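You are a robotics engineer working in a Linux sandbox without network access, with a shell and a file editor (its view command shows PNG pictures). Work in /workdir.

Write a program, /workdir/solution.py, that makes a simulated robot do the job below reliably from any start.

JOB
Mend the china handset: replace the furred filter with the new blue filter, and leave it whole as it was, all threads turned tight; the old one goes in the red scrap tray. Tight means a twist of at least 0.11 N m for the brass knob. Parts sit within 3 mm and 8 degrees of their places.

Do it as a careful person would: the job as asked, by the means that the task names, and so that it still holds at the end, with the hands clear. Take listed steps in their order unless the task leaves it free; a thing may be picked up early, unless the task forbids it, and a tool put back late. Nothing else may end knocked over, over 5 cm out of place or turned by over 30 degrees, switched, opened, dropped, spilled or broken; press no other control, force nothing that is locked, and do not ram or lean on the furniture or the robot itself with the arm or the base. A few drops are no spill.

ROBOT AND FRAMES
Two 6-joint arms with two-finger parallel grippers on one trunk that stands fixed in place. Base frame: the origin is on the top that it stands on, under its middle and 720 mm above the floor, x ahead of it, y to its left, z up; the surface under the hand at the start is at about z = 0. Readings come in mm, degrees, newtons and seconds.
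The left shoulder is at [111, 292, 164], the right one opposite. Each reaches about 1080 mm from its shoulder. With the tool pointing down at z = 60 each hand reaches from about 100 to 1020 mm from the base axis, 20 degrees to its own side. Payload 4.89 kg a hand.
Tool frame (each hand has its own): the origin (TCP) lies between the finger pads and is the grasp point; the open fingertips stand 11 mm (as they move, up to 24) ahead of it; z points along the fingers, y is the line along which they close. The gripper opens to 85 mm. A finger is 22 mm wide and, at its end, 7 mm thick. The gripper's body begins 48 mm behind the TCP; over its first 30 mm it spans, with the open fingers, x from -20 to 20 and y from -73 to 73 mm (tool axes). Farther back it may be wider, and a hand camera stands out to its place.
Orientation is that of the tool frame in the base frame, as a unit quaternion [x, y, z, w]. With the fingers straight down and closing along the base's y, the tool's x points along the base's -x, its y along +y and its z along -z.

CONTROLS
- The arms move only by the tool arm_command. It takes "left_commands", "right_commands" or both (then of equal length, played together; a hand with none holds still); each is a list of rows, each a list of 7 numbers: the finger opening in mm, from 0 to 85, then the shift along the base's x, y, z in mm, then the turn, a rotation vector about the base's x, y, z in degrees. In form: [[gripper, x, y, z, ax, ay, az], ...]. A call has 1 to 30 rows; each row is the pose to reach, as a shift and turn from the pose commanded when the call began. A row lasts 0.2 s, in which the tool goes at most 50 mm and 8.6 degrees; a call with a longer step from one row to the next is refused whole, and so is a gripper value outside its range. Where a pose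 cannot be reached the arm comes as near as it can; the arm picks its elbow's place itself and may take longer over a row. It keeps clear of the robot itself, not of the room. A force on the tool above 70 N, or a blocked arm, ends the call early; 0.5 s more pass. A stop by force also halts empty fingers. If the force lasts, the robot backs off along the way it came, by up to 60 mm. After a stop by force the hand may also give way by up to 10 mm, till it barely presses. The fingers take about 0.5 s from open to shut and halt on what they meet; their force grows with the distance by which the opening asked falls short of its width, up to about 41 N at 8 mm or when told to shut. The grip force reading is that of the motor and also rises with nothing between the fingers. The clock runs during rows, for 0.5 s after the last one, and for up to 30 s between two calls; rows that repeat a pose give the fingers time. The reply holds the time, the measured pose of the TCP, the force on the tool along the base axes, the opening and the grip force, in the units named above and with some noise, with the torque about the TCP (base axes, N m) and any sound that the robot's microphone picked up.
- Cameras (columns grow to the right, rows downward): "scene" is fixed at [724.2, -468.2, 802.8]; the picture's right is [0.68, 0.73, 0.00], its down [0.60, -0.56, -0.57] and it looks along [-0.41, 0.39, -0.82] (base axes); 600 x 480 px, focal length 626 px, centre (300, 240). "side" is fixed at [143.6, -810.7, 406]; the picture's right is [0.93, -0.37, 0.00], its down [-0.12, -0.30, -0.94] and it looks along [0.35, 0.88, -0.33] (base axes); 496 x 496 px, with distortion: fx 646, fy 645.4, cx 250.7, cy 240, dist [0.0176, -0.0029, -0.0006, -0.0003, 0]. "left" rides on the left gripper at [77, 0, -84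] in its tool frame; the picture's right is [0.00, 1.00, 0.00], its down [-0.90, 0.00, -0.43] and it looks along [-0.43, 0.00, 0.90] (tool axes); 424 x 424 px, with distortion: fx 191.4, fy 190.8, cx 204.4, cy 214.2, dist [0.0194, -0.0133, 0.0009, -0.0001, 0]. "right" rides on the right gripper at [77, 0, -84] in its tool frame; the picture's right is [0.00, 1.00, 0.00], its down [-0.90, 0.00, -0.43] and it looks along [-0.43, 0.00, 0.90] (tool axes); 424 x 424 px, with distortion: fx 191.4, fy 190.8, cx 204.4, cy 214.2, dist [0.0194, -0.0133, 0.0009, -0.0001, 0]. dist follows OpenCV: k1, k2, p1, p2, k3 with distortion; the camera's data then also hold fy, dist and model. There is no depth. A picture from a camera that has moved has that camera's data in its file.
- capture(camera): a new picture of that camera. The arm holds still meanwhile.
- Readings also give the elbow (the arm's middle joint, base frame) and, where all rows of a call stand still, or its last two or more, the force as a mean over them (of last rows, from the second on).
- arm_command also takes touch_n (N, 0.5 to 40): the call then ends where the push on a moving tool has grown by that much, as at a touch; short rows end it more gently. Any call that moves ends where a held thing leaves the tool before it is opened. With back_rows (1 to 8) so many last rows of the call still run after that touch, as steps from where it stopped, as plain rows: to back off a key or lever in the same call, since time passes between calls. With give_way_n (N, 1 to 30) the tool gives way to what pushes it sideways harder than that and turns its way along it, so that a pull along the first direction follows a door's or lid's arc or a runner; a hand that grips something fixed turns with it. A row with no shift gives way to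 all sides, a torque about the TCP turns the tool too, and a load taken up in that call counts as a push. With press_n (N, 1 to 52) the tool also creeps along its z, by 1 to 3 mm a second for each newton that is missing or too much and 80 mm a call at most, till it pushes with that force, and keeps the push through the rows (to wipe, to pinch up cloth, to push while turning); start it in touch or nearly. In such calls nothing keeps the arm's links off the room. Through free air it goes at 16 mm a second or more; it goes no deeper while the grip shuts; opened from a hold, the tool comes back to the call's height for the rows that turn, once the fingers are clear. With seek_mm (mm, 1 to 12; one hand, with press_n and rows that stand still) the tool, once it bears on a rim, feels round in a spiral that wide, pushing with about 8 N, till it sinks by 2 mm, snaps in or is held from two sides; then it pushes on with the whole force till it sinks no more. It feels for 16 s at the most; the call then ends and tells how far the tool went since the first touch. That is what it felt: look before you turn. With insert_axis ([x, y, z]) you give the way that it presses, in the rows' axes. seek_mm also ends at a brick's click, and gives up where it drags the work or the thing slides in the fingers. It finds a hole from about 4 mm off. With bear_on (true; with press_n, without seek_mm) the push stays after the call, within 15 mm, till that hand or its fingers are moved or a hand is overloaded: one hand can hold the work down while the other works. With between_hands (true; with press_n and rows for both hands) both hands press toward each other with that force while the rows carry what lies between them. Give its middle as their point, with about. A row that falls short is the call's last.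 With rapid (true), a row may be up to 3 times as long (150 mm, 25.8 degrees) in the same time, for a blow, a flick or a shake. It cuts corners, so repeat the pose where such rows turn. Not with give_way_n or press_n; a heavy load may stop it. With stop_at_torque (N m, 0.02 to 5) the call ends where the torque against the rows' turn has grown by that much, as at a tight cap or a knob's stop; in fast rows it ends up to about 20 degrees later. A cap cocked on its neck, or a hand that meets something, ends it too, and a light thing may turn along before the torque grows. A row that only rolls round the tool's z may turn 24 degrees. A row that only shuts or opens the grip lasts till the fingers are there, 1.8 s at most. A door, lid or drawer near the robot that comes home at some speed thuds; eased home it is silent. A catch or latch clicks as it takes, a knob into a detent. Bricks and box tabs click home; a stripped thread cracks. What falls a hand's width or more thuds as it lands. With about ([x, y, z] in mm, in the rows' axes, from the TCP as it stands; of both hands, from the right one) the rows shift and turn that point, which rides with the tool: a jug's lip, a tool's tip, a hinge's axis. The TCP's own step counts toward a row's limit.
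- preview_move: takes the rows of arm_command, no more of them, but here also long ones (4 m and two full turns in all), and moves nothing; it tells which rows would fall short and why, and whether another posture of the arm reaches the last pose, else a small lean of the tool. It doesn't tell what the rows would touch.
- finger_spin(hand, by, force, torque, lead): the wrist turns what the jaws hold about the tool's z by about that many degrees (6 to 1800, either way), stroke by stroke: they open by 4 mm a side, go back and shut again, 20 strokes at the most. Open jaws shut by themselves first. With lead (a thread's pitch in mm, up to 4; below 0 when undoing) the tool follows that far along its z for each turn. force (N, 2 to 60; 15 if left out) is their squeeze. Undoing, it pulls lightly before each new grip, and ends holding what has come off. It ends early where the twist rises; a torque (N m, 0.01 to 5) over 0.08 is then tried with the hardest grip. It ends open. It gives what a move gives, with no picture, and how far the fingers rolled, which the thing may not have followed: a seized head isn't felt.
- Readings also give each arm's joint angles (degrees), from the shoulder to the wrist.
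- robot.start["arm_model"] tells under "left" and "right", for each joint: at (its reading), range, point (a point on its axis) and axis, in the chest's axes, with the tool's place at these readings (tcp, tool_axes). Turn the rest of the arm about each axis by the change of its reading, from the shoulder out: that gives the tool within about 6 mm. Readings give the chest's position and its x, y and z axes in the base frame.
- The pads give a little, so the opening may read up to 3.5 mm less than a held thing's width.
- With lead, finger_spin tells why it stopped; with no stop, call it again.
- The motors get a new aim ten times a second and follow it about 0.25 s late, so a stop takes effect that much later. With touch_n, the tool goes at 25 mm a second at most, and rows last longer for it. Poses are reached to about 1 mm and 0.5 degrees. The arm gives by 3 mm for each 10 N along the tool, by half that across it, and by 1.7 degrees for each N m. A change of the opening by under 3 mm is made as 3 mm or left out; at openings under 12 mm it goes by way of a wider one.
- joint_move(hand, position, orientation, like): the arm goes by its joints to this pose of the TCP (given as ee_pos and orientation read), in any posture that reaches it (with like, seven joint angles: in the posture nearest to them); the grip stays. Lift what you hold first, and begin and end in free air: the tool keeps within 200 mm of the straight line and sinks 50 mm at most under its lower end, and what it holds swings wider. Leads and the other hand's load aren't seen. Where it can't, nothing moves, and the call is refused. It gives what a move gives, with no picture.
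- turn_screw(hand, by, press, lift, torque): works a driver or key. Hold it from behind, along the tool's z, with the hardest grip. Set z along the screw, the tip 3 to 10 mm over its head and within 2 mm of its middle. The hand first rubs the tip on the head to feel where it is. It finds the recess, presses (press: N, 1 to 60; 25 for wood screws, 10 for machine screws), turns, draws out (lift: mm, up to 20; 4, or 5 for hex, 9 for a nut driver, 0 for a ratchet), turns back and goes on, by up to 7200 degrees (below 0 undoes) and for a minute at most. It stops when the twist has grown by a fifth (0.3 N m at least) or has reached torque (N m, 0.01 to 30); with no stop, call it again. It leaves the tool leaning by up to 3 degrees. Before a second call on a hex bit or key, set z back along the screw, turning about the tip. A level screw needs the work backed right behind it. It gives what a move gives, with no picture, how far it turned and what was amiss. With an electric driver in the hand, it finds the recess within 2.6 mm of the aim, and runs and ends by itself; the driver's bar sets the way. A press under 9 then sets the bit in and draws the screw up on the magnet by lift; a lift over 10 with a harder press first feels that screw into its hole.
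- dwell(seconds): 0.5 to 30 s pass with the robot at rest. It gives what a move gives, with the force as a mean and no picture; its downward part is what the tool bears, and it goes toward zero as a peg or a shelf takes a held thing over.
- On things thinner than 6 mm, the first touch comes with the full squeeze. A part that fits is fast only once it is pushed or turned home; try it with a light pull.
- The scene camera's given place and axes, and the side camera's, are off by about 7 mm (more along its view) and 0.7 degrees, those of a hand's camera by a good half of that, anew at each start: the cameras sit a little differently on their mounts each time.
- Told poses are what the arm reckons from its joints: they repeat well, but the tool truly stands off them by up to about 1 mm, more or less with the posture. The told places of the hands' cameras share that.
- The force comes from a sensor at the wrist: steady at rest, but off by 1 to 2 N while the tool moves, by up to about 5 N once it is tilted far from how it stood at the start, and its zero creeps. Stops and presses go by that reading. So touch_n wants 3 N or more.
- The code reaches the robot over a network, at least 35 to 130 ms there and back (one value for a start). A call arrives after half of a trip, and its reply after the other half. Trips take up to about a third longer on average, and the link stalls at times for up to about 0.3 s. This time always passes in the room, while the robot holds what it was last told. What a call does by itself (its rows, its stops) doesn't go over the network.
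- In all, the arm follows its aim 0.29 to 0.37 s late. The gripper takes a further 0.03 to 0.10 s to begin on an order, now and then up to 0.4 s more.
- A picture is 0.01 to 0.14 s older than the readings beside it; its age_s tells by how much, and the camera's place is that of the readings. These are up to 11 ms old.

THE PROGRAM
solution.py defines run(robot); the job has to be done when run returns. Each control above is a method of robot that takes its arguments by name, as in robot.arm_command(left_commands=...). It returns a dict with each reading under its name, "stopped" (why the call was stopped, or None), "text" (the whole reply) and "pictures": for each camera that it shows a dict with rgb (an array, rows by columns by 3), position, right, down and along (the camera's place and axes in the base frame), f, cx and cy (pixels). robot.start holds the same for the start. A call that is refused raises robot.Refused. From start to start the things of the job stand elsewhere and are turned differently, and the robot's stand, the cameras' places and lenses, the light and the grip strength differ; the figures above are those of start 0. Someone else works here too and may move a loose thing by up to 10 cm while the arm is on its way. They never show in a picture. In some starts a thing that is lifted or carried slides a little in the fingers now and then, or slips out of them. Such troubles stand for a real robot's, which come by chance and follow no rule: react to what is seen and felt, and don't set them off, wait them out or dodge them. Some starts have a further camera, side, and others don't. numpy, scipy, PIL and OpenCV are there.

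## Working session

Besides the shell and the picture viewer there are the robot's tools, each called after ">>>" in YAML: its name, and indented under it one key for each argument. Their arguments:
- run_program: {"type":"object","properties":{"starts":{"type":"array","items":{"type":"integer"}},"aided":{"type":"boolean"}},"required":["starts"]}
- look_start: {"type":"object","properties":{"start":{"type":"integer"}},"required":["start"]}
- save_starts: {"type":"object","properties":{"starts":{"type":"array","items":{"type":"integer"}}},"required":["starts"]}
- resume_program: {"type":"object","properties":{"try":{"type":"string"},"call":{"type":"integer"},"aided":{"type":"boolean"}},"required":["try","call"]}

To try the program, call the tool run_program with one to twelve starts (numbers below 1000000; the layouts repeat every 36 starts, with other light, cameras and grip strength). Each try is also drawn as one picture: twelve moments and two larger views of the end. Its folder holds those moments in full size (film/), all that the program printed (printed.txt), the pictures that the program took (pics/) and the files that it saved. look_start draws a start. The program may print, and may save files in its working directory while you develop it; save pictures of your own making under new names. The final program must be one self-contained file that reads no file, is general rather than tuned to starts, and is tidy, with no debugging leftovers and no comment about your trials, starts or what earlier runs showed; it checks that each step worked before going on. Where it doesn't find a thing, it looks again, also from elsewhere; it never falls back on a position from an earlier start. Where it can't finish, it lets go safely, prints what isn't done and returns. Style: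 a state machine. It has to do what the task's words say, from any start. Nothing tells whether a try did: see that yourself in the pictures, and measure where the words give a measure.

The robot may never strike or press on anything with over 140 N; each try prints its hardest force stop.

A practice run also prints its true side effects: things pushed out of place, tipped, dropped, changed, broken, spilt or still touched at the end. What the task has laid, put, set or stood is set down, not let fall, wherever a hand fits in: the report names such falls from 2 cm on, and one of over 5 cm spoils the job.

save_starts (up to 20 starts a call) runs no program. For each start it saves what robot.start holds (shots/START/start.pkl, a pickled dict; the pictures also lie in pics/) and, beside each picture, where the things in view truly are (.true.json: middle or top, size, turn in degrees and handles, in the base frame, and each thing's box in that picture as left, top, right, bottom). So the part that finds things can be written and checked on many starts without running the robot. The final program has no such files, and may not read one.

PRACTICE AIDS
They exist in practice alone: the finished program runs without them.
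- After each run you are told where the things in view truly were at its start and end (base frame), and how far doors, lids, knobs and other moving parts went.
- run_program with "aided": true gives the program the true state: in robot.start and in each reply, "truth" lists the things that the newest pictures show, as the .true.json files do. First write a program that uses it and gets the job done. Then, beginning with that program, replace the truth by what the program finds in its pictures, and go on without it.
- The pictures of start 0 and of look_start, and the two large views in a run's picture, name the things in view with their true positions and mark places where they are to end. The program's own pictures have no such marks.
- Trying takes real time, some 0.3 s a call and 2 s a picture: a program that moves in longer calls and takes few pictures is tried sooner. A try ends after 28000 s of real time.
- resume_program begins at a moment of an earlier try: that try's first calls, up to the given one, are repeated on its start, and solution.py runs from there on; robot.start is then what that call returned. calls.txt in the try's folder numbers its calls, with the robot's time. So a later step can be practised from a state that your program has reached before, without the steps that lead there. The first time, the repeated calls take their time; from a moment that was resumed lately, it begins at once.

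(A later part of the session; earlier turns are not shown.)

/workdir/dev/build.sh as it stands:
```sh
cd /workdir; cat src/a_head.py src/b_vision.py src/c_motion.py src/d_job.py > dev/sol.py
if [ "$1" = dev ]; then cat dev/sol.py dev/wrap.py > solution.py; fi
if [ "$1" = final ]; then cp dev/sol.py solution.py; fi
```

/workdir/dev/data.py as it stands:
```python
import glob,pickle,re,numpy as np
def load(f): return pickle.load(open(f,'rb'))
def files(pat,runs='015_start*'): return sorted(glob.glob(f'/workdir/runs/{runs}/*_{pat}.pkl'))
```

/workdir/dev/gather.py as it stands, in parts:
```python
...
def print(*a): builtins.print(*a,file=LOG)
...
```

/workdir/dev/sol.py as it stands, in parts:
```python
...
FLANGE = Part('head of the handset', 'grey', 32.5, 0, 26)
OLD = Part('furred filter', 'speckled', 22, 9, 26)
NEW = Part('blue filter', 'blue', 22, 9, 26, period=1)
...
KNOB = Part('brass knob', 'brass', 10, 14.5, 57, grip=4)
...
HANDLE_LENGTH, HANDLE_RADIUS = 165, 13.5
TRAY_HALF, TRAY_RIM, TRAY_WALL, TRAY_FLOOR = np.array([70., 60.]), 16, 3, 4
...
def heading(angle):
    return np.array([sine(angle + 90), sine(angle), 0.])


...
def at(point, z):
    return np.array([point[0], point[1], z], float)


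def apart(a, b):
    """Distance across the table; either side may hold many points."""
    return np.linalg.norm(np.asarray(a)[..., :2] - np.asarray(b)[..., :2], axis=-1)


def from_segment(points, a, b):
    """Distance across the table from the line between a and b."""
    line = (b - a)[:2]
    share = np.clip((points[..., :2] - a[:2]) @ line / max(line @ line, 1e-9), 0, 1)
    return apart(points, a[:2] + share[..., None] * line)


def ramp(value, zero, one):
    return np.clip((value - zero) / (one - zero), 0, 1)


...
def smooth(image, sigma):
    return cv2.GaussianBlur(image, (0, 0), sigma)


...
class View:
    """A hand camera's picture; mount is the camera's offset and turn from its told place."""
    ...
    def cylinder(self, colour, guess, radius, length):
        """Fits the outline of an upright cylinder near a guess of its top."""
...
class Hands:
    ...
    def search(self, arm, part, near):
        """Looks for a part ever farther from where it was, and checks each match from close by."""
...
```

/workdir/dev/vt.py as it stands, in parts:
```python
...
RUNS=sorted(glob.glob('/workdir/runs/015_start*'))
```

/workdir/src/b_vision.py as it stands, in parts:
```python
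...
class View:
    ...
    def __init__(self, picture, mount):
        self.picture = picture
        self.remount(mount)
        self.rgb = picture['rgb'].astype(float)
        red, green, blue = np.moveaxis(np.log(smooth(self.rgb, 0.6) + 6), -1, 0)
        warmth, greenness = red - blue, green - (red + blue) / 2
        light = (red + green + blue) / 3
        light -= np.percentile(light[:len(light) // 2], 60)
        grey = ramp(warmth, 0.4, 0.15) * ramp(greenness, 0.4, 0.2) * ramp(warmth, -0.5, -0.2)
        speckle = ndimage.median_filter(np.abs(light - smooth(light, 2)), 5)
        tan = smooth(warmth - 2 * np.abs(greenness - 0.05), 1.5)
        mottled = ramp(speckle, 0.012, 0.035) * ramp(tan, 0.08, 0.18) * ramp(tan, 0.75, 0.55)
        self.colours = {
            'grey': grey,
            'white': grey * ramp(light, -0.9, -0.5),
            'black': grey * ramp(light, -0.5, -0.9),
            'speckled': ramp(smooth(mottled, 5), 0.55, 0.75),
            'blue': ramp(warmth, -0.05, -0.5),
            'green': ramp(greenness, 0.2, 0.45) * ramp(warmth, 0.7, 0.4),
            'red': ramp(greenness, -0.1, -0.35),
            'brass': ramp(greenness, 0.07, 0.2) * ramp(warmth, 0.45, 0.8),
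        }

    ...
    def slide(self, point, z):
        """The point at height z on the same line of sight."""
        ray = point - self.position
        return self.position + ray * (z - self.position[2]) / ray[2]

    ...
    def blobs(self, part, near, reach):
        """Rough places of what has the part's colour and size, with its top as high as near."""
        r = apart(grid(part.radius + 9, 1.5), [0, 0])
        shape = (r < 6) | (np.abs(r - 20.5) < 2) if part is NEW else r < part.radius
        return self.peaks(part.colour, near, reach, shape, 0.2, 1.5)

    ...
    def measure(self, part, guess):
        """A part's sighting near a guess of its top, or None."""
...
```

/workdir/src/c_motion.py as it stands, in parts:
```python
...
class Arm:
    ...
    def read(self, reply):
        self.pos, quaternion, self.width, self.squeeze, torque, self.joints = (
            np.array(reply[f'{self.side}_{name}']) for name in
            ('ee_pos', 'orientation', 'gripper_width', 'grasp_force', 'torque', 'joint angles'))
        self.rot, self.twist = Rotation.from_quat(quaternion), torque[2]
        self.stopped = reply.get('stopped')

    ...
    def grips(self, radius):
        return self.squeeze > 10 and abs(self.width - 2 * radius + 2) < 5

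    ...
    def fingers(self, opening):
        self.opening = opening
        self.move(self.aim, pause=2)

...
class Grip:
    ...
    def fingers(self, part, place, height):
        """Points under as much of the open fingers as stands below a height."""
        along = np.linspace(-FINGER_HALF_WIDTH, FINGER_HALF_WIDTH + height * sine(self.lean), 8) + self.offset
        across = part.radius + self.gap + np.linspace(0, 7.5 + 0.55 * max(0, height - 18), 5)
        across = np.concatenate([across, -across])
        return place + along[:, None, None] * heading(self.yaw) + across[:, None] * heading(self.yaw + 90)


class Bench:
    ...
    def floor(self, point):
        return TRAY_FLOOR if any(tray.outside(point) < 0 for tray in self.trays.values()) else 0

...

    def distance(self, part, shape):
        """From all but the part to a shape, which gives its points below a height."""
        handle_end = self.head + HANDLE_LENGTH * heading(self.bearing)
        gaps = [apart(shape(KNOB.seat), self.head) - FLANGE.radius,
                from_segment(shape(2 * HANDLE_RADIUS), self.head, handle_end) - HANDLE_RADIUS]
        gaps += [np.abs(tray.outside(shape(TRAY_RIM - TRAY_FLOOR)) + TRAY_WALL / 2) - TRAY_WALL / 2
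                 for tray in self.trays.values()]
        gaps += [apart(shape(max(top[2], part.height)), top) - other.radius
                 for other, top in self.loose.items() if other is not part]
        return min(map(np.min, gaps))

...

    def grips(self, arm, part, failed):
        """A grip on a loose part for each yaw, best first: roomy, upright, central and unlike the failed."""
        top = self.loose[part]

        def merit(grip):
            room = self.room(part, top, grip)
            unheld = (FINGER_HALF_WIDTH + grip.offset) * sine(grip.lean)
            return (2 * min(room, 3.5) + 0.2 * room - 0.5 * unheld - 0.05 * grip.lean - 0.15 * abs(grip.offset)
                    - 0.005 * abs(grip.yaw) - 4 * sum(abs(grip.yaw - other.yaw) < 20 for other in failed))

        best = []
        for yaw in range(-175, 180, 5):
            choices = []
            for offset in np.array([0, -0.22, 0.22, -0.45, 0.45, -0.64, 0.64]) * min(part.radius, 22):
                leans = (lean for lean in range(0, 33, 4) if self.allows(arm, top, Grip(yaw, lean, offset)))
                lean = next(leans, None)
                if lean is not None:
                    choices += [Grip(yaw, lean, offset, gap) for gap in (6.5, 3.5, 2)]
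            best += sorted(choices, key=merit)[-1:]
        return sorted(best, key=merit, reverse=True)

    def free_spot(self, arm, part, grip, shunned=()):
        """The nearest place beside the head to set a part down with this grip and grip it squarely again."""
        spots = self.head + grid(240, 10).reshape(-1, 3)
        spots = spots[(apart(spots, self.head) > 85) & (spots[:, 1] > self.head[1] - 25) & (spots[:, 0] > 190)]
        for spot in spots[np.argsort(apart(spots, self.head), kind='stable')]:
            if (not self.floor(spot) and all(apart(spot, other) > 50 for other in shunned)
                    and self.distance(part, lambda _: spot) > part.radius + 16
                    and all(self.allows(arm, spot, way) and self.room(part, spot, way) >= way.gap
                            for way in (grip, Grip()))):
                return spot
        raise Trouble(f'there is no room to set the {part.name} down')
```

View /tmp/a.png

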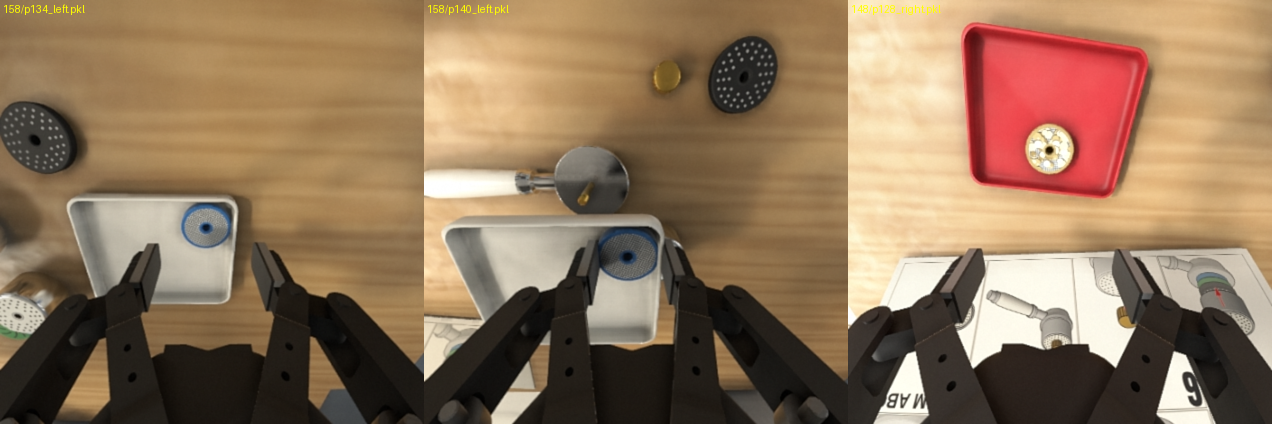

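```bash
cd /workdir && cat > dev/t16.py <<'E'
from sol import *
import pickle
from PIL import Image
p=pickle.load(open('/workdir/runs/016_start148/p128_right.pkl','rb'))['pic']
v=View(p,np.zeros(6))
g=np.array([267.7,-432.9,13])
s=v.cylinder('speckled',g,22,9); print(s)
red, green, blue = np.moveaxis(np.log(smooth(v.rgb, 0.6) + 6), -1, 0)
warmth, greenness = red - blue, green - (red + blue) / 2
light = (red + green + blue) / 3
speckle = ndimage.median_filter(np.abs(light - smooth(light, 2)), 5)
tan = smooth(warmth - 2 * np.abs(greenness - 0.05), 1.5)
c=np.s_[110:190,160:240]
ims=[v.rgb[c]/255]+[np.repeat(x[c][...,None],3,2) for x in (v.colours['speckled'],ramp(speckle,0.012,0.035),ramp(tan,0.08,0.18),ramp(tan,0.75,0.55),v.colours['red'])]
Image.fromarray((np.hstack(ims)*255).astype('uint8')).resize((80*6*2,160)).save('/tmp/a.png')
print(np.percentile(tan[135:165,187:217],[10,25,50,75,90]))
E
cd dev && python3 t16.py; cat t14.py vt.py
```

```text
Sighting(top=array([ 269.73025633, -440.47869708,   13.        ]), score=np.float64(0.0), tilt=0.0, spin=0.0, level=False)
[-0.00216751  0.07403159  0.15540079  0.23454142  0.33869152]
from vt import *
from collections import defaultdict
M=pickle.load(open('/tmp/mounts.pkl','rb')); R=defaultdict(list); rng=np.random.default_rng(0)
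BELOW={'new':FLANGE,'green':NEW,'black':SWIRL,'rose':NOZZLE,'knob':ROSE}
def rec(k,s,T,yaw=0,P=None):
    if s is None: print('MISS',k,f[-30:]); return
    R[k].append([*(s.top-T),s.score,s.tilt,s.level,wrap(s.spin-yaw,P.period) if P and P.period>1 else 0])
t0=time.time();n=0
for d in RUNS:
    for f in sorted(glob.glob(d+'/*.pkl')):
        m=re.search(r'_(look|put|on|aim)_(rose|black|green|new|knob|old)\.pkl',f)
        if not m: continue
        o=load(f); k=m[2]; P=PARTS[k]
        if k=='old' and (m[1]=='look' or int(f.split('/')[-1][:3])>70): continue
        v=View(o['pic'],M[d]); T=top(o['T'][k]); T[2]=o['T'][k]['centre'][2]+P.height/2 if m[1]=='aim' else min((P.height,P.height+4,P.seat+P.height),key=lambda z:abs(z-T[2])); T[1]-=.45
        n+=1
        if m[1]=='aim':
            rec('held '+k,v.measure(P,T+at(rng.normal(0,1.5,2),0)),T,o['T'][k]['yaw'],P)
            b=o['T']['body']; H=at(np.array(b['centre'])-72*heading(b['yaw']),0)+[0,-.45,0]
            B=BELOW[k]; s=v.find(B,B.seated(H),15); rec('below '+k,s,B.seated(H))
            if s: st=v.cylinder('brass',at(s.top,STUD_SHOULDER),3,6); rec('stud-below '+k,st,at(s.top,STUD_SHOULDER))
            hb=v.handle(H); R['handle '+k].append([hb-b['yaw'] if hb is not None else 99])
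        else:
            rec(m[1]+' '+k+str(int(T[2]>33)),v.find(P,T+at(rng.normal(0,3,2),0),15),T,o['T'][k]['yaw'],P)
print((time.time()-t0)/n)
for k,v in sorted(R.items()): v=np.array(v,float); print(f'{k:17s}',len(v),'mean',v.mean(0),'sd',v.std(0),'min',v.min(0)[3:4],'max',v.max(0)[4:5])
import sys,time; sys.path.insert(0,'/workdir/dev')
from data import *
exec(open('/workdir/src/a_head.py').read()+open('/workdir/src/b_vision.py').read())
np.set_printoptions(suppress=True,precision=2,linewidth=170)
PARTS={'knob':KNOB,'rose':ROSE,'black':NOZZLE,'green':SWIRL,'old':OLD,'new':NEW}
def top(t): return np.array([*t['centre'][:2],t['foot_top_z'][1]],float)
RUNS=sorted(glob.glob('/workdir/runs/015_start*'))
```

View /tmp/a.png

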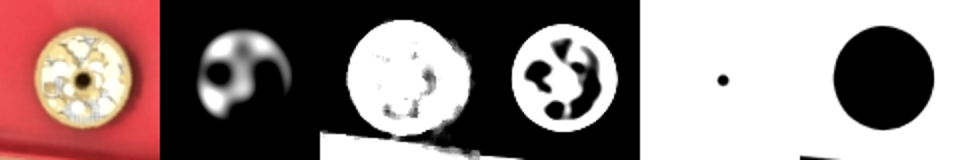

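```bash
cd /workdir && python3 - <<'E'
p='src/c_motion.py'
s=open(p).read()
old=s[s.index("    def distance(self, part, shape):"):s.index("    def grips(self, arm, part, failed):")]
new='''    def distance(self, part, place, shape):
        """From all but the part to a shape around its place; the shape gives its points below a height."""
        handle_end = self.head + HANDLE_LENGTH * heading(self.bearing)
        gaps = [apart(shape(KNOB.seat), self.head) - FLANGE.radius,
                from_segment(shape(2 * HANDLE_RADIUS), self.head, handle_end) - HANDLE_RADIUS]
        for tray in self.trays.values():
            outside = tray.outside(shape(TRAY_RIM - self.floor(place)))
            gaps.append(outside if tray.outside(place) > 0 else -outside - TRAY_WALL)
        gaps += [apart(shape(max(top[2], part.height)), top) - other.radius
                 for other, top in self.loose.items() if other is not part]
        return min(map(np.min, gaps))

    def room(self, part, place, grip):
        return min(grip.gap, self.distance(part, place, lambda height: grip.fingers(part, place, height)))

'''
s=s.replace(old,new).replace("self.distance(part, lambda _: spot)","self.distance(part, spot, lambda _: spot)")
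open(p,'w').write(s)
p='src/b_vision.py'
s=open(p).read()
s=s.replace("""        tan = smooth(warmth - 2 * np.abs(greenness - 0.05), 1.5)
""","""        tan = ndimage.grey_closing(smooth(warmth - 2 * np.abs(greenness - 0.05), 1.5), 9)
""")
s=s.replace("""        self.colours = {
""","""        redness = ramp(greenness, -0.1, -0.35)
        amid_red = ndimage.binary_fill_holes(redness > 0.5) * (1 - redness)
        self.colours = {
""")
s=s.replace("'speckled': ramp(smooth(mottled, 5), 0.55, 0.75),","'speckled': np.maximum(ramp(smooth(mottled, 5), 0.55, 0.75), amid_red),").replace("'red': ramp(greenness, -0.1, -0.35),","'red': redness,")
open(p,'w').write(s)
E
sh dev/build.sh; cd dev; cat > t17.py <<'E'
# false positives and misses of the furred filter over all pictures at hand
from vt import *
M=pickle.load(open('/tmp/mounts.pkl','rb'))
from multiprocessing import Pool
def job(a):
    d,f=a; o=load(f)
    if 'pic' not in o or 'position' not in o['pic']: return []
    v=View(o['pic'],M[d]); out=[]
    T=o['T'].get('old')
    for z in (9,):
        near=at(v.position,z)
        for b in v.blobs(OLD,near,200)[:3]:
            s=v.measure(OLD,b.top)
            if s:
                true=T is not None and apart(v.slide(s.top,top(T)[2]),T['centre'])<8
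                out.append((true,round(float(s.score),2),f[-30:],np.round(s.top),v.position[2].round()))
    return out
fs=[(d,f) for d in RUNS for f in sorted(glob.glob(d+'/*.pkl')) if re.search('_(look|put|on|cal|surveyL|surveyR)',f)]
with Pool(8) as P: R=sum(P.map(job,fs),[])
print(len(fs),'true',sorted(r[1] for r in R if r[0]))
F=sorted([r for r in R if not r[0]],key=lambda r:-r[1]); print(len(F))
for r in F[:14]: print(r)
E
nproc; time python3 t17.py; python3 t15.py | sed 's/  */ /g' | awk '{print}' | cut -d' ' -f1,2,3,10-40 | grep -v "y0 l0 o0 g6.5 room 6.5"
```

```text
2
281 true [0.51, 0.52, 0.52, 0.52, 0.54, 0.54, 0.54, 0.58, 0.58, 0.59, 0.6, 0.62, 0.62, 0.63, 0.64, 0.64, 0.66, 0.67, 0.68, 0.69, 0.69, 0.7, 0.71, 0.71, 0.71, 0.71, 0.72, 0.72, 0.73, 0.73, 0.73, 0.74, 0.75, 0.75, 0.76, 0.76, 0.78, 0.78, 0.78, 0.79, 0.79, 0.8, 0.81, 0.81, 0.82, 0.83, 0.83, 0.83, 0.84, 0.89, 0.9, 0.9, 0.9, 0.9, 0.9, 0.92, 0.92]
22
(np.False_, 0.91, 's/015_start101/082_put_old.pkl', array([ 266., -457.,    9.]), np.float64(167.0))
(np.False_, 0.91, 'ns/015_start64/081_put_old.pkl', array([ 281., -390.,    9.]), np.float64(160.0))
(np.False_, 0.84, 's/015_start64/076_look_old.pkl', array([385., 262.,   9.]), np.float64(140.0))
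(np.False_, 0.72, '/015_start101/077_look_old.pkl', array([315., 121.,   9.]), np.float64(143.0))
(np.False_, 0.71, '/015_start14/074_look_knob.pkl', array([442.,  -4.,   9.]), np.float64(145.0))
(False, 0.71, '/015_start58/014_look_rose.pkl', array([427., -91.,   9.]), np.float64(186.0))
(np.False_, 0.71, 's/015_start58/067_on_black.pkl', array([417., -71.,   9.]), np.float64(183.0))
(np.False_, 0.65, 's/015_start40/032_look_old.pkl', array([192., -59.,   9.]), np.float64(178.0))
(np.False_, 0.65, '/015_start58/031_put_green.pkl', array([526.,  57.,   9.]), np.float64(137.0))
(False, 0.64, '/015_start55/014_look_rose.pkl', array([ 372., -131.,    9.]), np.float64(192.0))
(np.False_, 0.63, 's/015_start64/032_look_old.pkl', array([246.,  -8.,   9.]), np.float64(165.0))
(np.False_, 0.61, '015_start14/053_look_green.pkl', array([497., -44.,   9.]), np.float64(140.0))
(np.False_, 0.61, 'ns/015_start58/074_on_rose.pkl', array([409., -78.,   9.]), np.float64(183.0))
(np.False_, 0.6, '015_start36/053_look_green.pkl', array([492.,  63.,   9.]), np.float64(143.0))
0 [298. 142.] 7. -318.] F [-15. 45.] [-80. 30.] [80. 30.] [-50. 80.] [130. -20.] y-80 l20 o0 g3.5 room 3.4 [-100. -20.] 0.0 0.4
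1 [298. 42.] 34. -316.] F [-10. 38.] [-80. 30.] [80. 30.] [-50. 80.] [ 20. 100.] y80 l0 o0 g6.5 room 5.0 0.0 0.6
2 missing 'white
3 [248. -8.] 20. -388.] F [-112. 39.] [-30. 80.] [80. 30.] [130. -20.] [-50. 140.] y-15 l8 o0 g6.5 room 6.5 [-40. 210.] 0.1 0.4
6 [298. 42.] 26. -310.] F [ 10. -32.] [-80. 30.] [80. 30.] [-50. 80.] [ 20. 100.] y-55 l0 o0 g6.5 room 6.5 0.0 0.5
7 missing 'white
9 [298. 42.] -6. -364.] F [ 1. 44.] [-80. 30.] [80. 30.] [-50. 80.] [130. -20.] y-75 l0 o0 g6.5 room 6.5 0.0 0.5
11 [248. -8.] 57. -343.] F [-13. -47.] [-30. 80.] [80. 30.] [ 20. 100.] [130. -20.] y75 l0 o5 g3.5 room 3.4 [ 90. 110.] 0.0 0.6
12 [298. 42.] 59. -346.] F [-28. -16.] [-80. 30.] [80. 30.] [-50. 80.] [ 20. 100.] y5 l0 o0 g6.5 room 6.5 0.0 0.5
13 missing 'white
14 [298. 42.] 36. -381.] F [-31. 44.] [-80. 30.] [80. 30.] [-80. 90.] [130. -20.] y-50 l0 o14 g3.5 room 2.4 [140. 60.] 0.1 0.5
16 missing 'white
17 missing 'white
20 missing 'white
21 [198. -58.] 37. -351.] F [ 6. 42.] [80. 30.] [110. -20.] [110. 80.] [160. 30.] y-70 l0 o0 g6.5 room 6.5 0.1 0.5
22 [298. 42.] -11. -319.] F [-106. 76.] [-80. 30.] [80. 30.] [-50. 80.] [130. -20.] y0 l8 o0 g6.5 room 6.5 [-40. 150.] 0.0 0.4
24 [198. -58.] 26. -323.] F [-36. -6.] [30. 80.] [80. 30.] [130. -20.] [ 0. 120.] y25 l0 o0 g6.5 room 6.5 0.0 0.5
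25 missing 'white
26 [298. 42.] 11. -310.] F [-10. 36.] [-80. 30.] [80. 30.] [-50. 80.] [ 20. 100.] y-65 l0 o0 g6.5 room 6.5 0.0 0.5
27 [298. 42.] -14. -400.] F [21. 28.] [-80. 30.] [80. 30.] [-50. 80.] [ 60. 110.] y40 l0 o0 g6.5 room 6.5 0.0 0.5
28 missing 'white
29 missing 'white
30 [198. -58.] 22. -331.] F [-29. 11.] [30. 80.] [80. 30.] [ 0. 130.] [130. -20.] y-15 l0 o0 g6.5 room 6.5 0.0 0.5
32 missing 'white
33 [198. -58.] 2. -340.] F [-18. -37.] [30. 80.] [80. 30.] [ 0. 130.] [130. -20.] y45 l0 o0 g6.5 room 6.5 0.0 0.5
34 [198. -58.] 44. -378.] F [-8. 41.] [30. 80.] [80. 30.] [130. -20.] [130. 80.] y-70 l0 o0 g6.5 room 6.5 0.0 0.5
35 [298. 42.] 58. -354.] F [ 3. -30.] [-80. 30.] [80. 30.] [-50. 80.] [130. -20.] y30 l0 o0 g6.5 room 6.5 0.0 0.6
real	0m46.764s
user	1m28.024s
sys	0m2.520s
```

```bash
cd /workdir && cat > dev/sm.sh <<'E'
#!/bin/sh
# compact log: sm.sh run from to
sed -n "${2:-1},${3:-9999}p" runs/$1/log.txt | grep -v "capture" | sed 's/np.float64//g; s/stopped in row \([0-9]*\) ([a-z]* hand)/row\1/; s/arm_ //; s/  */ /g; s/ true \[/ T[/; s/\.0\b//g' | cut -c1-${W:-150}
E
chmod +x dev/sm.sh; n=$(grep -n "^\* fit" runs/016_start144/log.txt | head -1 | cut -d: -f1); echo $n; dev/sm.sh 016_start144 $n | sed -n '1,52p;105,200p'
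```

```text
193
* fit
 #127 t381 r 6r [85 -25 -164 100 0 0 0] -> [339.6 -339.2 299.4] w 84.7 g 0.1 F [0 0 0] Tz 0 
* pick_up left blue filter
 #128 t383 l 6r [85 -24 -23 -195 0 0 0] -> [325.6 396.3 104.7] w 84.7 g 0.1 F [-0 -0 1] Tz 0.01 
 #130 t387 l 14r [64 -38 -22 0 19 19 -89] -> [287.6 374.4 104.9] w 64.1 g 0 F [-0 -0 0] Tz -0.03 
 #131 t389 l 4r [64 0 0 -42 0 0 0] -> [288.1 374.7 63.5] w 64.1 g 0.1 F [-0 -0 0] Tz -0.03 
 measure blue filter [287.9 396.9 13] -> [287.9 396.7 14.1] s0.99 tilt 1.2 spin 9 T[288 397 9] yaw 180
* grasp left blue filter [287.9 396.6 13] Grip(yaw=-90, lean=24, offset=(0), gap=3.5)
 #133 t390 l 2r [51 0 13 -16 0 0 0] -> [287.7 387.4 47.1] w 50.9 g 0.1 F [-0 -1 0] Tz -0.07 
 #134 t392 l 4r [51 0 0 -17 0 0 0] {'touch_n': 6} -> [287.7 387.1 30.3] w 50.9 g 0 F [-0 -1 1] Tz -0.06 
 #135 t393 l 3r [0 0 0 0 0 0 0] -> [288 386.7 30.4] w 43.9 g 28.6 F [-0 -2 3] Tz -0.04 
 = pick_up False
* park left
* lower left [197.8 122.3 0] [-90 24 0]
 #136 t395 l 5r [0 0 0 38 0 0 0] -> [287.5 387.4 68.1] w 43.9 g 28.8 F [0 -0 -1] Tz -0.03 
 #137 t398 l 10r [0 -90 -275 26 0 0 0] -> [197.5 112.6 94.2] w 43.9 g 28.6 F [-0 -0 0] Tz -0.03 
 #138 t401 l 12r [0 0 -0 -51 0 0 0] {'touch_n': 6} -> [198.2 112.4 43] w 43.9 g 28.8 F [-0 -1 0] Tz -0.07 
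 #139 t403 l 11r [0 -0 0 -23 0 0 0] {'touch_n': 4} -> [198.2 112.1 26.2] w 43.9 g 28.5 F [-0 -1 1] Tz -0.08 STOP row10: the force on the tool changed 
 = lower True
 #140 t405 l 3r [57 0 0 0 0 0 0] -> [198.2 112.1 26.2] w 57.6 g 0.1 F [-0 -1 0] Tz -0.07 
 #141 t406 l 3r [57 0 0 79 0 0 0] -> [198 112.4 104.9] w 57.6 g 0.1 F [-0 -0 0] Tz -0.06 
 #142 t410 l 14r [85 0 10 0 -19 -19 88] -> [198.2 121.6 105.3] w 85.2 g 0.1 F [0 0 -0] Tz 0 
 measure blue filter [198.2 122.1 9] -> [198.5 122.1 9.4] s0.97 tilt 2.3 spin -72 T[198 121 5] yaw 180
* fit
* pick_up left blue filter
 #144 t411 l 2r [85 1 0 -0 0 0 0] -> [198.7 122.7 105.1] w 85.2 g 0.1 F [-0 0 0] Tz 0.01 
 #146 t413 l 2r [64 0 -0 -0 0 0 0] -> [198.7 122.7 105] w 64.3 g 0.1 F [-0 -0 0] Tz 0.01 
 #147 t414 l 4r [64 0 -0 -41 0 0 0] -> [198.7 122.7 63.6] w 64.3 g 0.1 F [-0 -0 1] Tz -0.02 
 measure blue filter [198.7 122.1 9] -> [197.8 122 10.7] s0.97 tilt 1.4 spin -63.7 T[198 121 5] yaw 180
* grasp left blue filter [198.7 122 9] Grip(yaw=0, lean=0, offset=(0), gap=6.5)
 #149 t416 l 2r [57 0 -0 -24 0 0 0] -> [198 122.2 40.5] w 57.1 g 0 F [0 0 0] Tz -0.01 
 #150 t417 l 4r [57 0 -0 -17 0 0 0] {'touch_n': 6} -> [198.3 122 23.4] w 57.1 g 0 F [0 0 1] Tz -0.02 
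 #151 t419 l 3r [0 0 0 0 0 0 0] -> [198.3 122 23.6] w 43.9 g 28.6 F [-0 0 1] Tz -0.01 
 = pick_up True
 #152 t421 l 8r [0 0 0 70 0 0 0] -> [198.3 122.2 92.8] w 43.9 g 28.6 F [-0 -0 -0] Tz -0.02 
 #153 t423 l 5r [0 134 20 5 0 0 0] -> [333 142.3 97.3] w 43.9 g 28.6 F [-0 0 -0] Tz 0 
* aim_at_stud
 measure head of the handset [297.8 143.8 26] -> [297.5 143.4 26] s0.87 tilt 0 spin 0 
 measure blue filter [332.9 142.3 82.9] -> [331.6 142.6 84.8] s0.98 tilt 0.5 spin -15 T[333 142 78] yaw 180
 = aim_at_stud [297.4 143.4 0][0 0 0]
* slip_on [297.4 143.4 0] [0 0 0]
 #155 t425 l 4r [0 -34 1 0 0 0 0] -> [298.8 143.4 97.8] w 43.9 g 28.7 F [0 0 0] Tz -0.01 
 #156 t427 l 19r [0 0 -0 -53 0 0 0] {'touch_n': 5} -> [298.3 142.8 78.7] w 43.9 g 28.6 F [-0 0 0] Tz -0.01 STOP row8: the force on the tool changed by
 #157 t428 l 2r [0 0 0 6 0 0 0] -> [298.2 143.1 85.2] w 43.9 g 28.7 F [0 0 -1] Tz -0.03 
 #158 t429 l 2r [0 2 0 -0 0 0 0] -> [300.3 143 85.1] w 43.9 g 28.8 F [-1 0 -0] Tz -0.03 
 #159 t431 l 15r [0 -0 0 -40 0 0 0] {'touch_n': 5} -> [300.3 143.1 79.1] w 43.9 g 29 F [0 0 0] Tz -0.02 STOP row4: the force on the tool changed by as
 #160 t432 l 2r [0 0 0 6 0 0 0] -> [299.8 143.2 85.3] w 43.9 g 28.9 F [-0 -0 -0] Tz -0.03 
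 #161 t433 l 2r [0 -1 1 0 -0 -0 -0] -> [300.1 143.9 85.5] w 43.9 g 28.6 F [0 -1 0] Tz -0.02 
 #162 t434 l 15r [0 -0 0 -41 0 0 0] {'touch_n': 5} -> [299.9 144.1 78.9] w 43.9 g 28.8 F [-0 0 -0] Tz -0.02 STOP row4: the force on the tool changed b
 #163 t436 l 2r [0 0 0 6 0 0 0] -> [299.8 144.1 84.8] w 43.9 g 28.9 F [-0 0 -0] Tz -0.01 
 #164 t437 l 2r [0 -2 0 -0 0 0 0] -> [298.3 144.2 84.9] w 43.9 g 28.8 F [0 0 -0] Tz -0.01 
 #165 t440 l 15r [0 -0 -0 -40 0 0 0] {'touch_n': 5} -> [298.4 144.4 49.7] w 43.9 g 28.7 F [-0 -0 1] Tz -0.01 STOP row14: the force on the tool changed
 #204 t494 l 2r [63 0 0 39 0 0 0] -> [300.9 144 104.7] w 62.9 g 0.1 F [1 0 -0] Tz -0.01 
 #205 t495 l 2r [85 -2 0 0 0 -0 0] -> [299.1 144.4 104.6] w 84.7 g 0.1 F [0 -0 0] Tz -0.02 
 measure black nozzle disc [298.6 144.3 53] -> [299.7 144.3 54.2] s0.99 tilt 0.3 spin 90.2 T[300 144 49] yaw -90
* fit
* pick_up left spray rose
 #207 t497 l 3r [85 80 29 0 0 0 0] -> [378.2 173 104.6] w 84.7 g 0.1 F [-0 0 -0] Tz 0.01 
 #209 t499 l 2r [78 0 0 0 0 0 0] -> [378.1 173 104.5] w 78 g 0 F [-0 0 -0] Tz 0 
 #210 t500 l 2r [78 0 0 -19 0 0 0] -> [378.1 173 86] w 78 g 0.1 F [0 0 0] Tz -0.03 
 measure spray rose [376.8 173.1 31] -> [377.6 172.9 32.3] s0.96 tilt 0.2 spin 90.7 T[378 172 16] yaw -89
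* grasp left spray rose [378.3 172.9 31] Grip(yaw=0, lean=0, offset=(0), gap=6.5)
 #212 t502 l 2r [71 0 -0 -18 0 0 0] -> [378.5 173 68.7] w 70.8 g 0 F [0 0 0] Tz -0.02 
 #213 t504 l 6r [71 -0 -0 -39 0 0 0] {'touch_n': 6} -> [377.9 173 29.9] w 70.8 g 0.1 F [0 0 0] Tz -0.02 
 #214 t506 l 3r [0 0 0 0 0 0 0] -> [377.8 172.9 30] w 58.1 g 29.4 F [1 0 0] Tz -0.02 
 = pick_up True
 #215 t508 l 9r [0 0 0 74 0 0 0] -> [378.1 172.8 104.3] w 58.1 g 28.7 F [-0 0 -1] Tz -0.02 
 #216 t510 l 3r [0 -45 -29 -0 0 0 0] -> [333.5 143.9 104.4] w 58.1 g 28.8 F [1 1 -1] Tz -0.02 
* aim_at_stud
 measure black nozzle disc [297.1 144.3 53] -> [299.9 144.2 53.8] s0.87 tilt 0.4 spin 90.3 T[300 144 49] yaw -90
 measure spray rose [333.7 144.2 105.1] -> [332.8 144.4 106.6] s0.94 tilt 0.2 spin 90.7 T[333 144 90] yaw -89
 = aim_at_stud [300.1 144.3 0][-0.5 0 0]
* slip_on [300.1 144.3 0] [-0.5 0 0]
 #218 t513 l 4r [0 -32 -1 0 0 0 -1] -> [301 143.8 103.7] w 58.1 g 28.7 F [0 0 -1] Tz -0.01 
 #219 t517 l 19r [0 -0 -0 -52 0 0 0] {'touch_n': 5} -> [300.6 143.9 57.8] w 58.1 g 28.5 F [-0 -0 -1] Tz -0.02 STOP row18: the force on the tool change
 #220 t518 l 2r [0 0 0 6 0 0 0] -> [300.5 143.8 63.8] w 58.1 g 29 F [1 0 -1] Tz -0.03 
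 #221 t519 l 2r [0 1 -0 0 -0 0 -0] -> [301.9 143.5 64.3] w 58.1 g 28.6 F [-1 0 -1] Tz 0 
 #222 t521 l 6r [0 0 0 -12 0 0 0] {'touch_n': 5} -> [302.2 143.3 57.6] w 58.1 g 28.5 F [0 0 -1] Tz -0.01 STOP row5: the force on the tool changed by a
 #223 t522 l 3r [71 0 0 0 0 0 0] -> [302.1 143.3 57.6] w 71.3 g 0 F [0 0 -0] Tz -0.01 
 #224 t524 l 3r [71 0 0 47 0 0 0] -> [301.8 143.4 105.7] w 71.3 g 0.1 F [-0 0 -0] Tz -0.02 
 #225 t525 l 2r [85 -2 1 -0 -0 0 1] -> [299.9 144.1 105.6] w 85.2 g 0 F [0 0 -0] Tz 0 
 measure spray rose [300.1 144.3 57] -> [300.3 144.1 58.2] s0.96 tilt 0.1 spin 90.3 T[301 144 42] yaw -90
* fit
* pick_up left brass knob
 #227 t527 l 3r [85 -82 29 -0 0 0 0] -> [218.2 173 105.2] w 85.2 g 0.1 F [0 0 0] Tz -0.02 
 #229 t529 l 2r [40 0 -0 -0 0 0 0] -> [218.4 172.9 105.2] w 40.1 g 0 F [0 0 0] Tz -0.02 
 #230 t530 l 3r [40 0 -0 -36 0 0 0] -> [218.6 172.5 69.9] w 40.1 g 0 F [0 0 0] Tz 0.01 
 measure brass knob [215.5 172.8 14.5] -> [218.5 173.5 14.5] s0.84 tilt 0 spin 0 T[218 172 7] yaw -91
* grasp left brass knob [218.5 173.5 14.5] Grip(yaw=0, lean=0, offset=(0), gap=6.5)
 #232 t532 l 2r [33 -0 1 -19 0 0 0] -> [218.5 173.8 50.9] w 32.9 g 0 F [0 1 0] Tz 0 
 #233 t534 l 4r [33 -0 -0 -23 0 0 0] {'touch_n': 6} -> [218.7 173.9 28.6] w 32.9 g 0 F [0 -0 0] Tz -0.03 
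 #234 t535 l 3r [0 0 0 0 0 0 0] -> [218.7 173.9 28.5] w 19.9 g 28.3 F [0 0 0] Tz -0.02 
 = pick_up True
 #235 t538 l 9r [0 0 0 74 0 0 0] -> [218.6 173.9 102.6] w 19.9 g 28.9 F [0 -0 -1] Tz -0.02 
 #236 t539 l 5r [0 102 -29 -0 0 0 0] -> [320.3 144.5 102] w 19.9 g 28 F [-0 0 -0] Tz -0.01 
* steady_handle
 measure spray rose [295.6 144.3 57] -> [300.4 144.1 58.3] s0.94 tilt 0.7 spin 90.4 T[301 144 42] yaw -90
 #239 t544 r 14r [38 -40 327 -192 12 -12 89] -> [300.2 -13.2 107.5] w 37.9 g 0.1 F [-1 -2 1] Tz 0 
 measure spray rose [295 144.1 57] -> [300.4 144.1 58.3] s0.96 tilt 0.1 spin 90.3 T[301 144 42] yaw -90
 #241 t549 r 5r [38 0 21 -77 0 0 0] {'touch_n': 8} -> [300.6 8 30.8] w 37.9 g 0.2 F [-0 -1 1] Tz 0.01 
 #242 t550 r 3r [0 0 0 0 0 0 0] -> [300.7 7.9 30.9] w 26.9 g 28.7 F [-0 -2 1] Tz -0.01 
* aim_at_stud
 measure spray rose [295 144.1 57] -> [300.3 144 58.3] s0.95 tilt 0.4 spin 90.8 T[301 143 42] yaw -89
 measure brass knob [320.1 144.2 88.4] -> [320.3 144.9 88.4] s0.86 tilt 0 spin 0 T[320 144 81] yaw -91
 = aim_at_stud [300.8 144 0][0 0 0]
* slip_on [300.8 144 0] [0 0 0]
 #244 t553 l 3r [0 -20 -1 0 0 0 0] -> [301 143.6 102.8] w 19.9 g 28.6 F [1 -0 -0] Tz -0.04 
 #245 t555 l 11r [0 -0 0 -14 0 0 0] {'touch_n': 5} -> [300.7 143.6 91.3] w 19.9 g 29.4 F [-0 0 1] Tz 0 STOP row10: the force on the tool changed by as
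* tighten
 #246 t596 fing l {'by': 720, 'force': 25, 'lead': 1, 'torque': 0.2} -> [300.6 143.7 89.1] w 30.7 g 0 F [0 1 0] Tz -0.02 rolled 720
 #247 t597 l 2r [31 0 0 -4 0 0 0] -> [300.7 143.4 85.7] w 30.7 g 0 F [-0 0 0] Tz -0.02 
 #248 t645 fing l {'by': 720, 'force': 25, 'lead': 1, 'torque': 0.2} -> [300 143.5 84.7] w 31.2 g 0 F [0 0 0] Tz 0 rolled 720
 #249 t646 l 2r [31 0 0 1 0 0 0] -> [300 143.6 84.7] w 31.2 g 0 F [0 0 -0] Tz -0.01 
 #250 t695 fing l {'by': 720, 'force': 25, 'lead': 1, 'torque': 0.2} -> [300.2 143.5 81.9] w 30.7 g 0.1 F [0 0 0] Tz 0 rolled 720
 #251 t696 l 2r [31 0 0 3 0 0 0] -> [300.2 143.7 85.1] w 31.2 g 0.1 F [0 0 -1] Tz -0.02 
 #252 t719 fing l {'by': 720, 'force': 25, 'lead': 1, 'torque': 0.2} -> [300.4 143.8 84.7] w 30.5 g 0 F [0 0 -0] Tz -0.02 STOP the twist at the wrist 
* knob_resists
 #253 t721 l 8r [34 0 0 1 -1 0 23] -> [300.3 143.8 85.1] w 34.3 g 0.1 F [0 0 0] Tz 0 
 #254 t723 l 3r [0 0 0 0 0 0 0] -> [300.1 143.8 85.1] w 19.9 g 28.6 F [-1 1 1] Tz -0.03 
 #255 t724 l 4r [0 0 0 0 0 0 -4] -> [300.3 143.8 85.1] w 19.9 g 28.7 F [0 0 0] Tz 0.13 
 #256 t726 l 4r [0 0 0 0 0 0 -4] -> [300.3 143.9 85.1] w 19.7 g 28.8 F [-0 0 0] Tz 0.04 
 #257 t728 l 4r [0 0 0 0 0 0 -4] -> [300.3 143.9 85] w 19.7 g 28.5 F [0 0 0] Tz 0.1 
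 #258 t729 l 4r [0 0 0 0 0 0 -4] -> [300.3 143.9 85] w 19.9 g 28.7 F [-0 0 1] Tz 0.08 
 #259 t730 l 4r [0 0 0 0 0 0 -4] -> [300.3 143.9 85] w 19.7 g 29.1 F [1 1 0] Tz 0.04 
 #260 t732 l 4r [0 0 0 0 0 0 -4] -> [300.3 143.9 85] w 19.7 g 28.6 F [0 0 0] Tz 0.15 
 #261 t734 l 4r [0 0 0 0 0 0 -4] -> [300.4 143.9 85] w 19.2 g 29.5 F [0 1 0] Tz 0.15 
 #262 t735 l 3r [34 0 0 0 0 0 0] -> [300.4 143.9 85] w 34.3 g 0.1 F [0 0 -0] Tz 0 
 = knob_resists True
* inspect
 #263 t736 l 2r [34 0 0 20 0 0 0] -> [300.2 143.7 105.4] w 34.3 g 0.1 F [0 0 -0] Tz -0.02 
 #264 t738 r 3r [40 0 0 0 0 0 0] -> [300.7 8 30.6] w 40.3 g 0.1 F [-1 -2 1] Tz -0.03 
 #265 t739 r 3r [40 -0 -19 72 0 0 0] -> [300.2 -11.8 102.4] w 40.3 g 0.1 F [-1 -2 0] Tz -0.01 
 #266 t740 r 2r [40 0 0 3 0 0 0] -> [299.9 -11.8 104.7] w 40.3 g 0 F [-1 -2 1] Tz 0 
 #267 t744 r 14r [85 40 -328 195 -12 12 -89] -> [340 -340.1 299.8] w 85.2 g 0.2 F [0 -0 0] Tz -0.01 
 #268 t745 l 2r [85 1 0 -0 0 0 -2] -> [300.4 143.6 105.2] w 85.2 g 0.1 F [-0 1 -0] Tz -0.01 
 measure spray rose [300.8 144 57] -> [299.9 144.1 58.1] s0.95 tilt 0.1 spin 90.8 T[300 144 42] yaw -89
 #270 t747 l 2r [85 -0 0 -0 0 0 0] -> [300.4 143.6 105.2] w 85.2 g 0.1 F [-0 0 -0] Tz -0.01 
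 measure brass knob [297.6 144.2 71.5] -> [301.1 144.2 71.5] s0.83 tilt 0 spin 0 T[301 144 64] yaw -104
 #272 t749 l 9r [85 49 276 195 0 0 0] -> [349.3 420 299.6] w 85.2 g 0 F [-0 -0 -0] Tz 0 
 #273 t752 r 7r [85 -34 163 -195 0 0 0] -> [305.3 -176.8 105.2] w 85.2 g 0 F [0 -1 1] Tz 0.01 
 measure furred filter [304 -176.9 13] -> [305.6 -176.6 13] s0.72 tilt 0 spin 0 T[306 -176 9] yaw -89
* find_tray right
 #275 t753 r 4r [85 60 0 95 0 0 0] -> [365 -176.1 200.4] w 85.2 g 0.1 F [-0 -1 -0] Tz -0.01 
 = find_tray [305 -176.2 4] 70.3
 #277 t756 r 6r [85 -25 -164 100 0 0 0] -> [339.3 -339.8 300.1] w 85.2 g 0.2 F [0 -1 -0] Tz 0 
```

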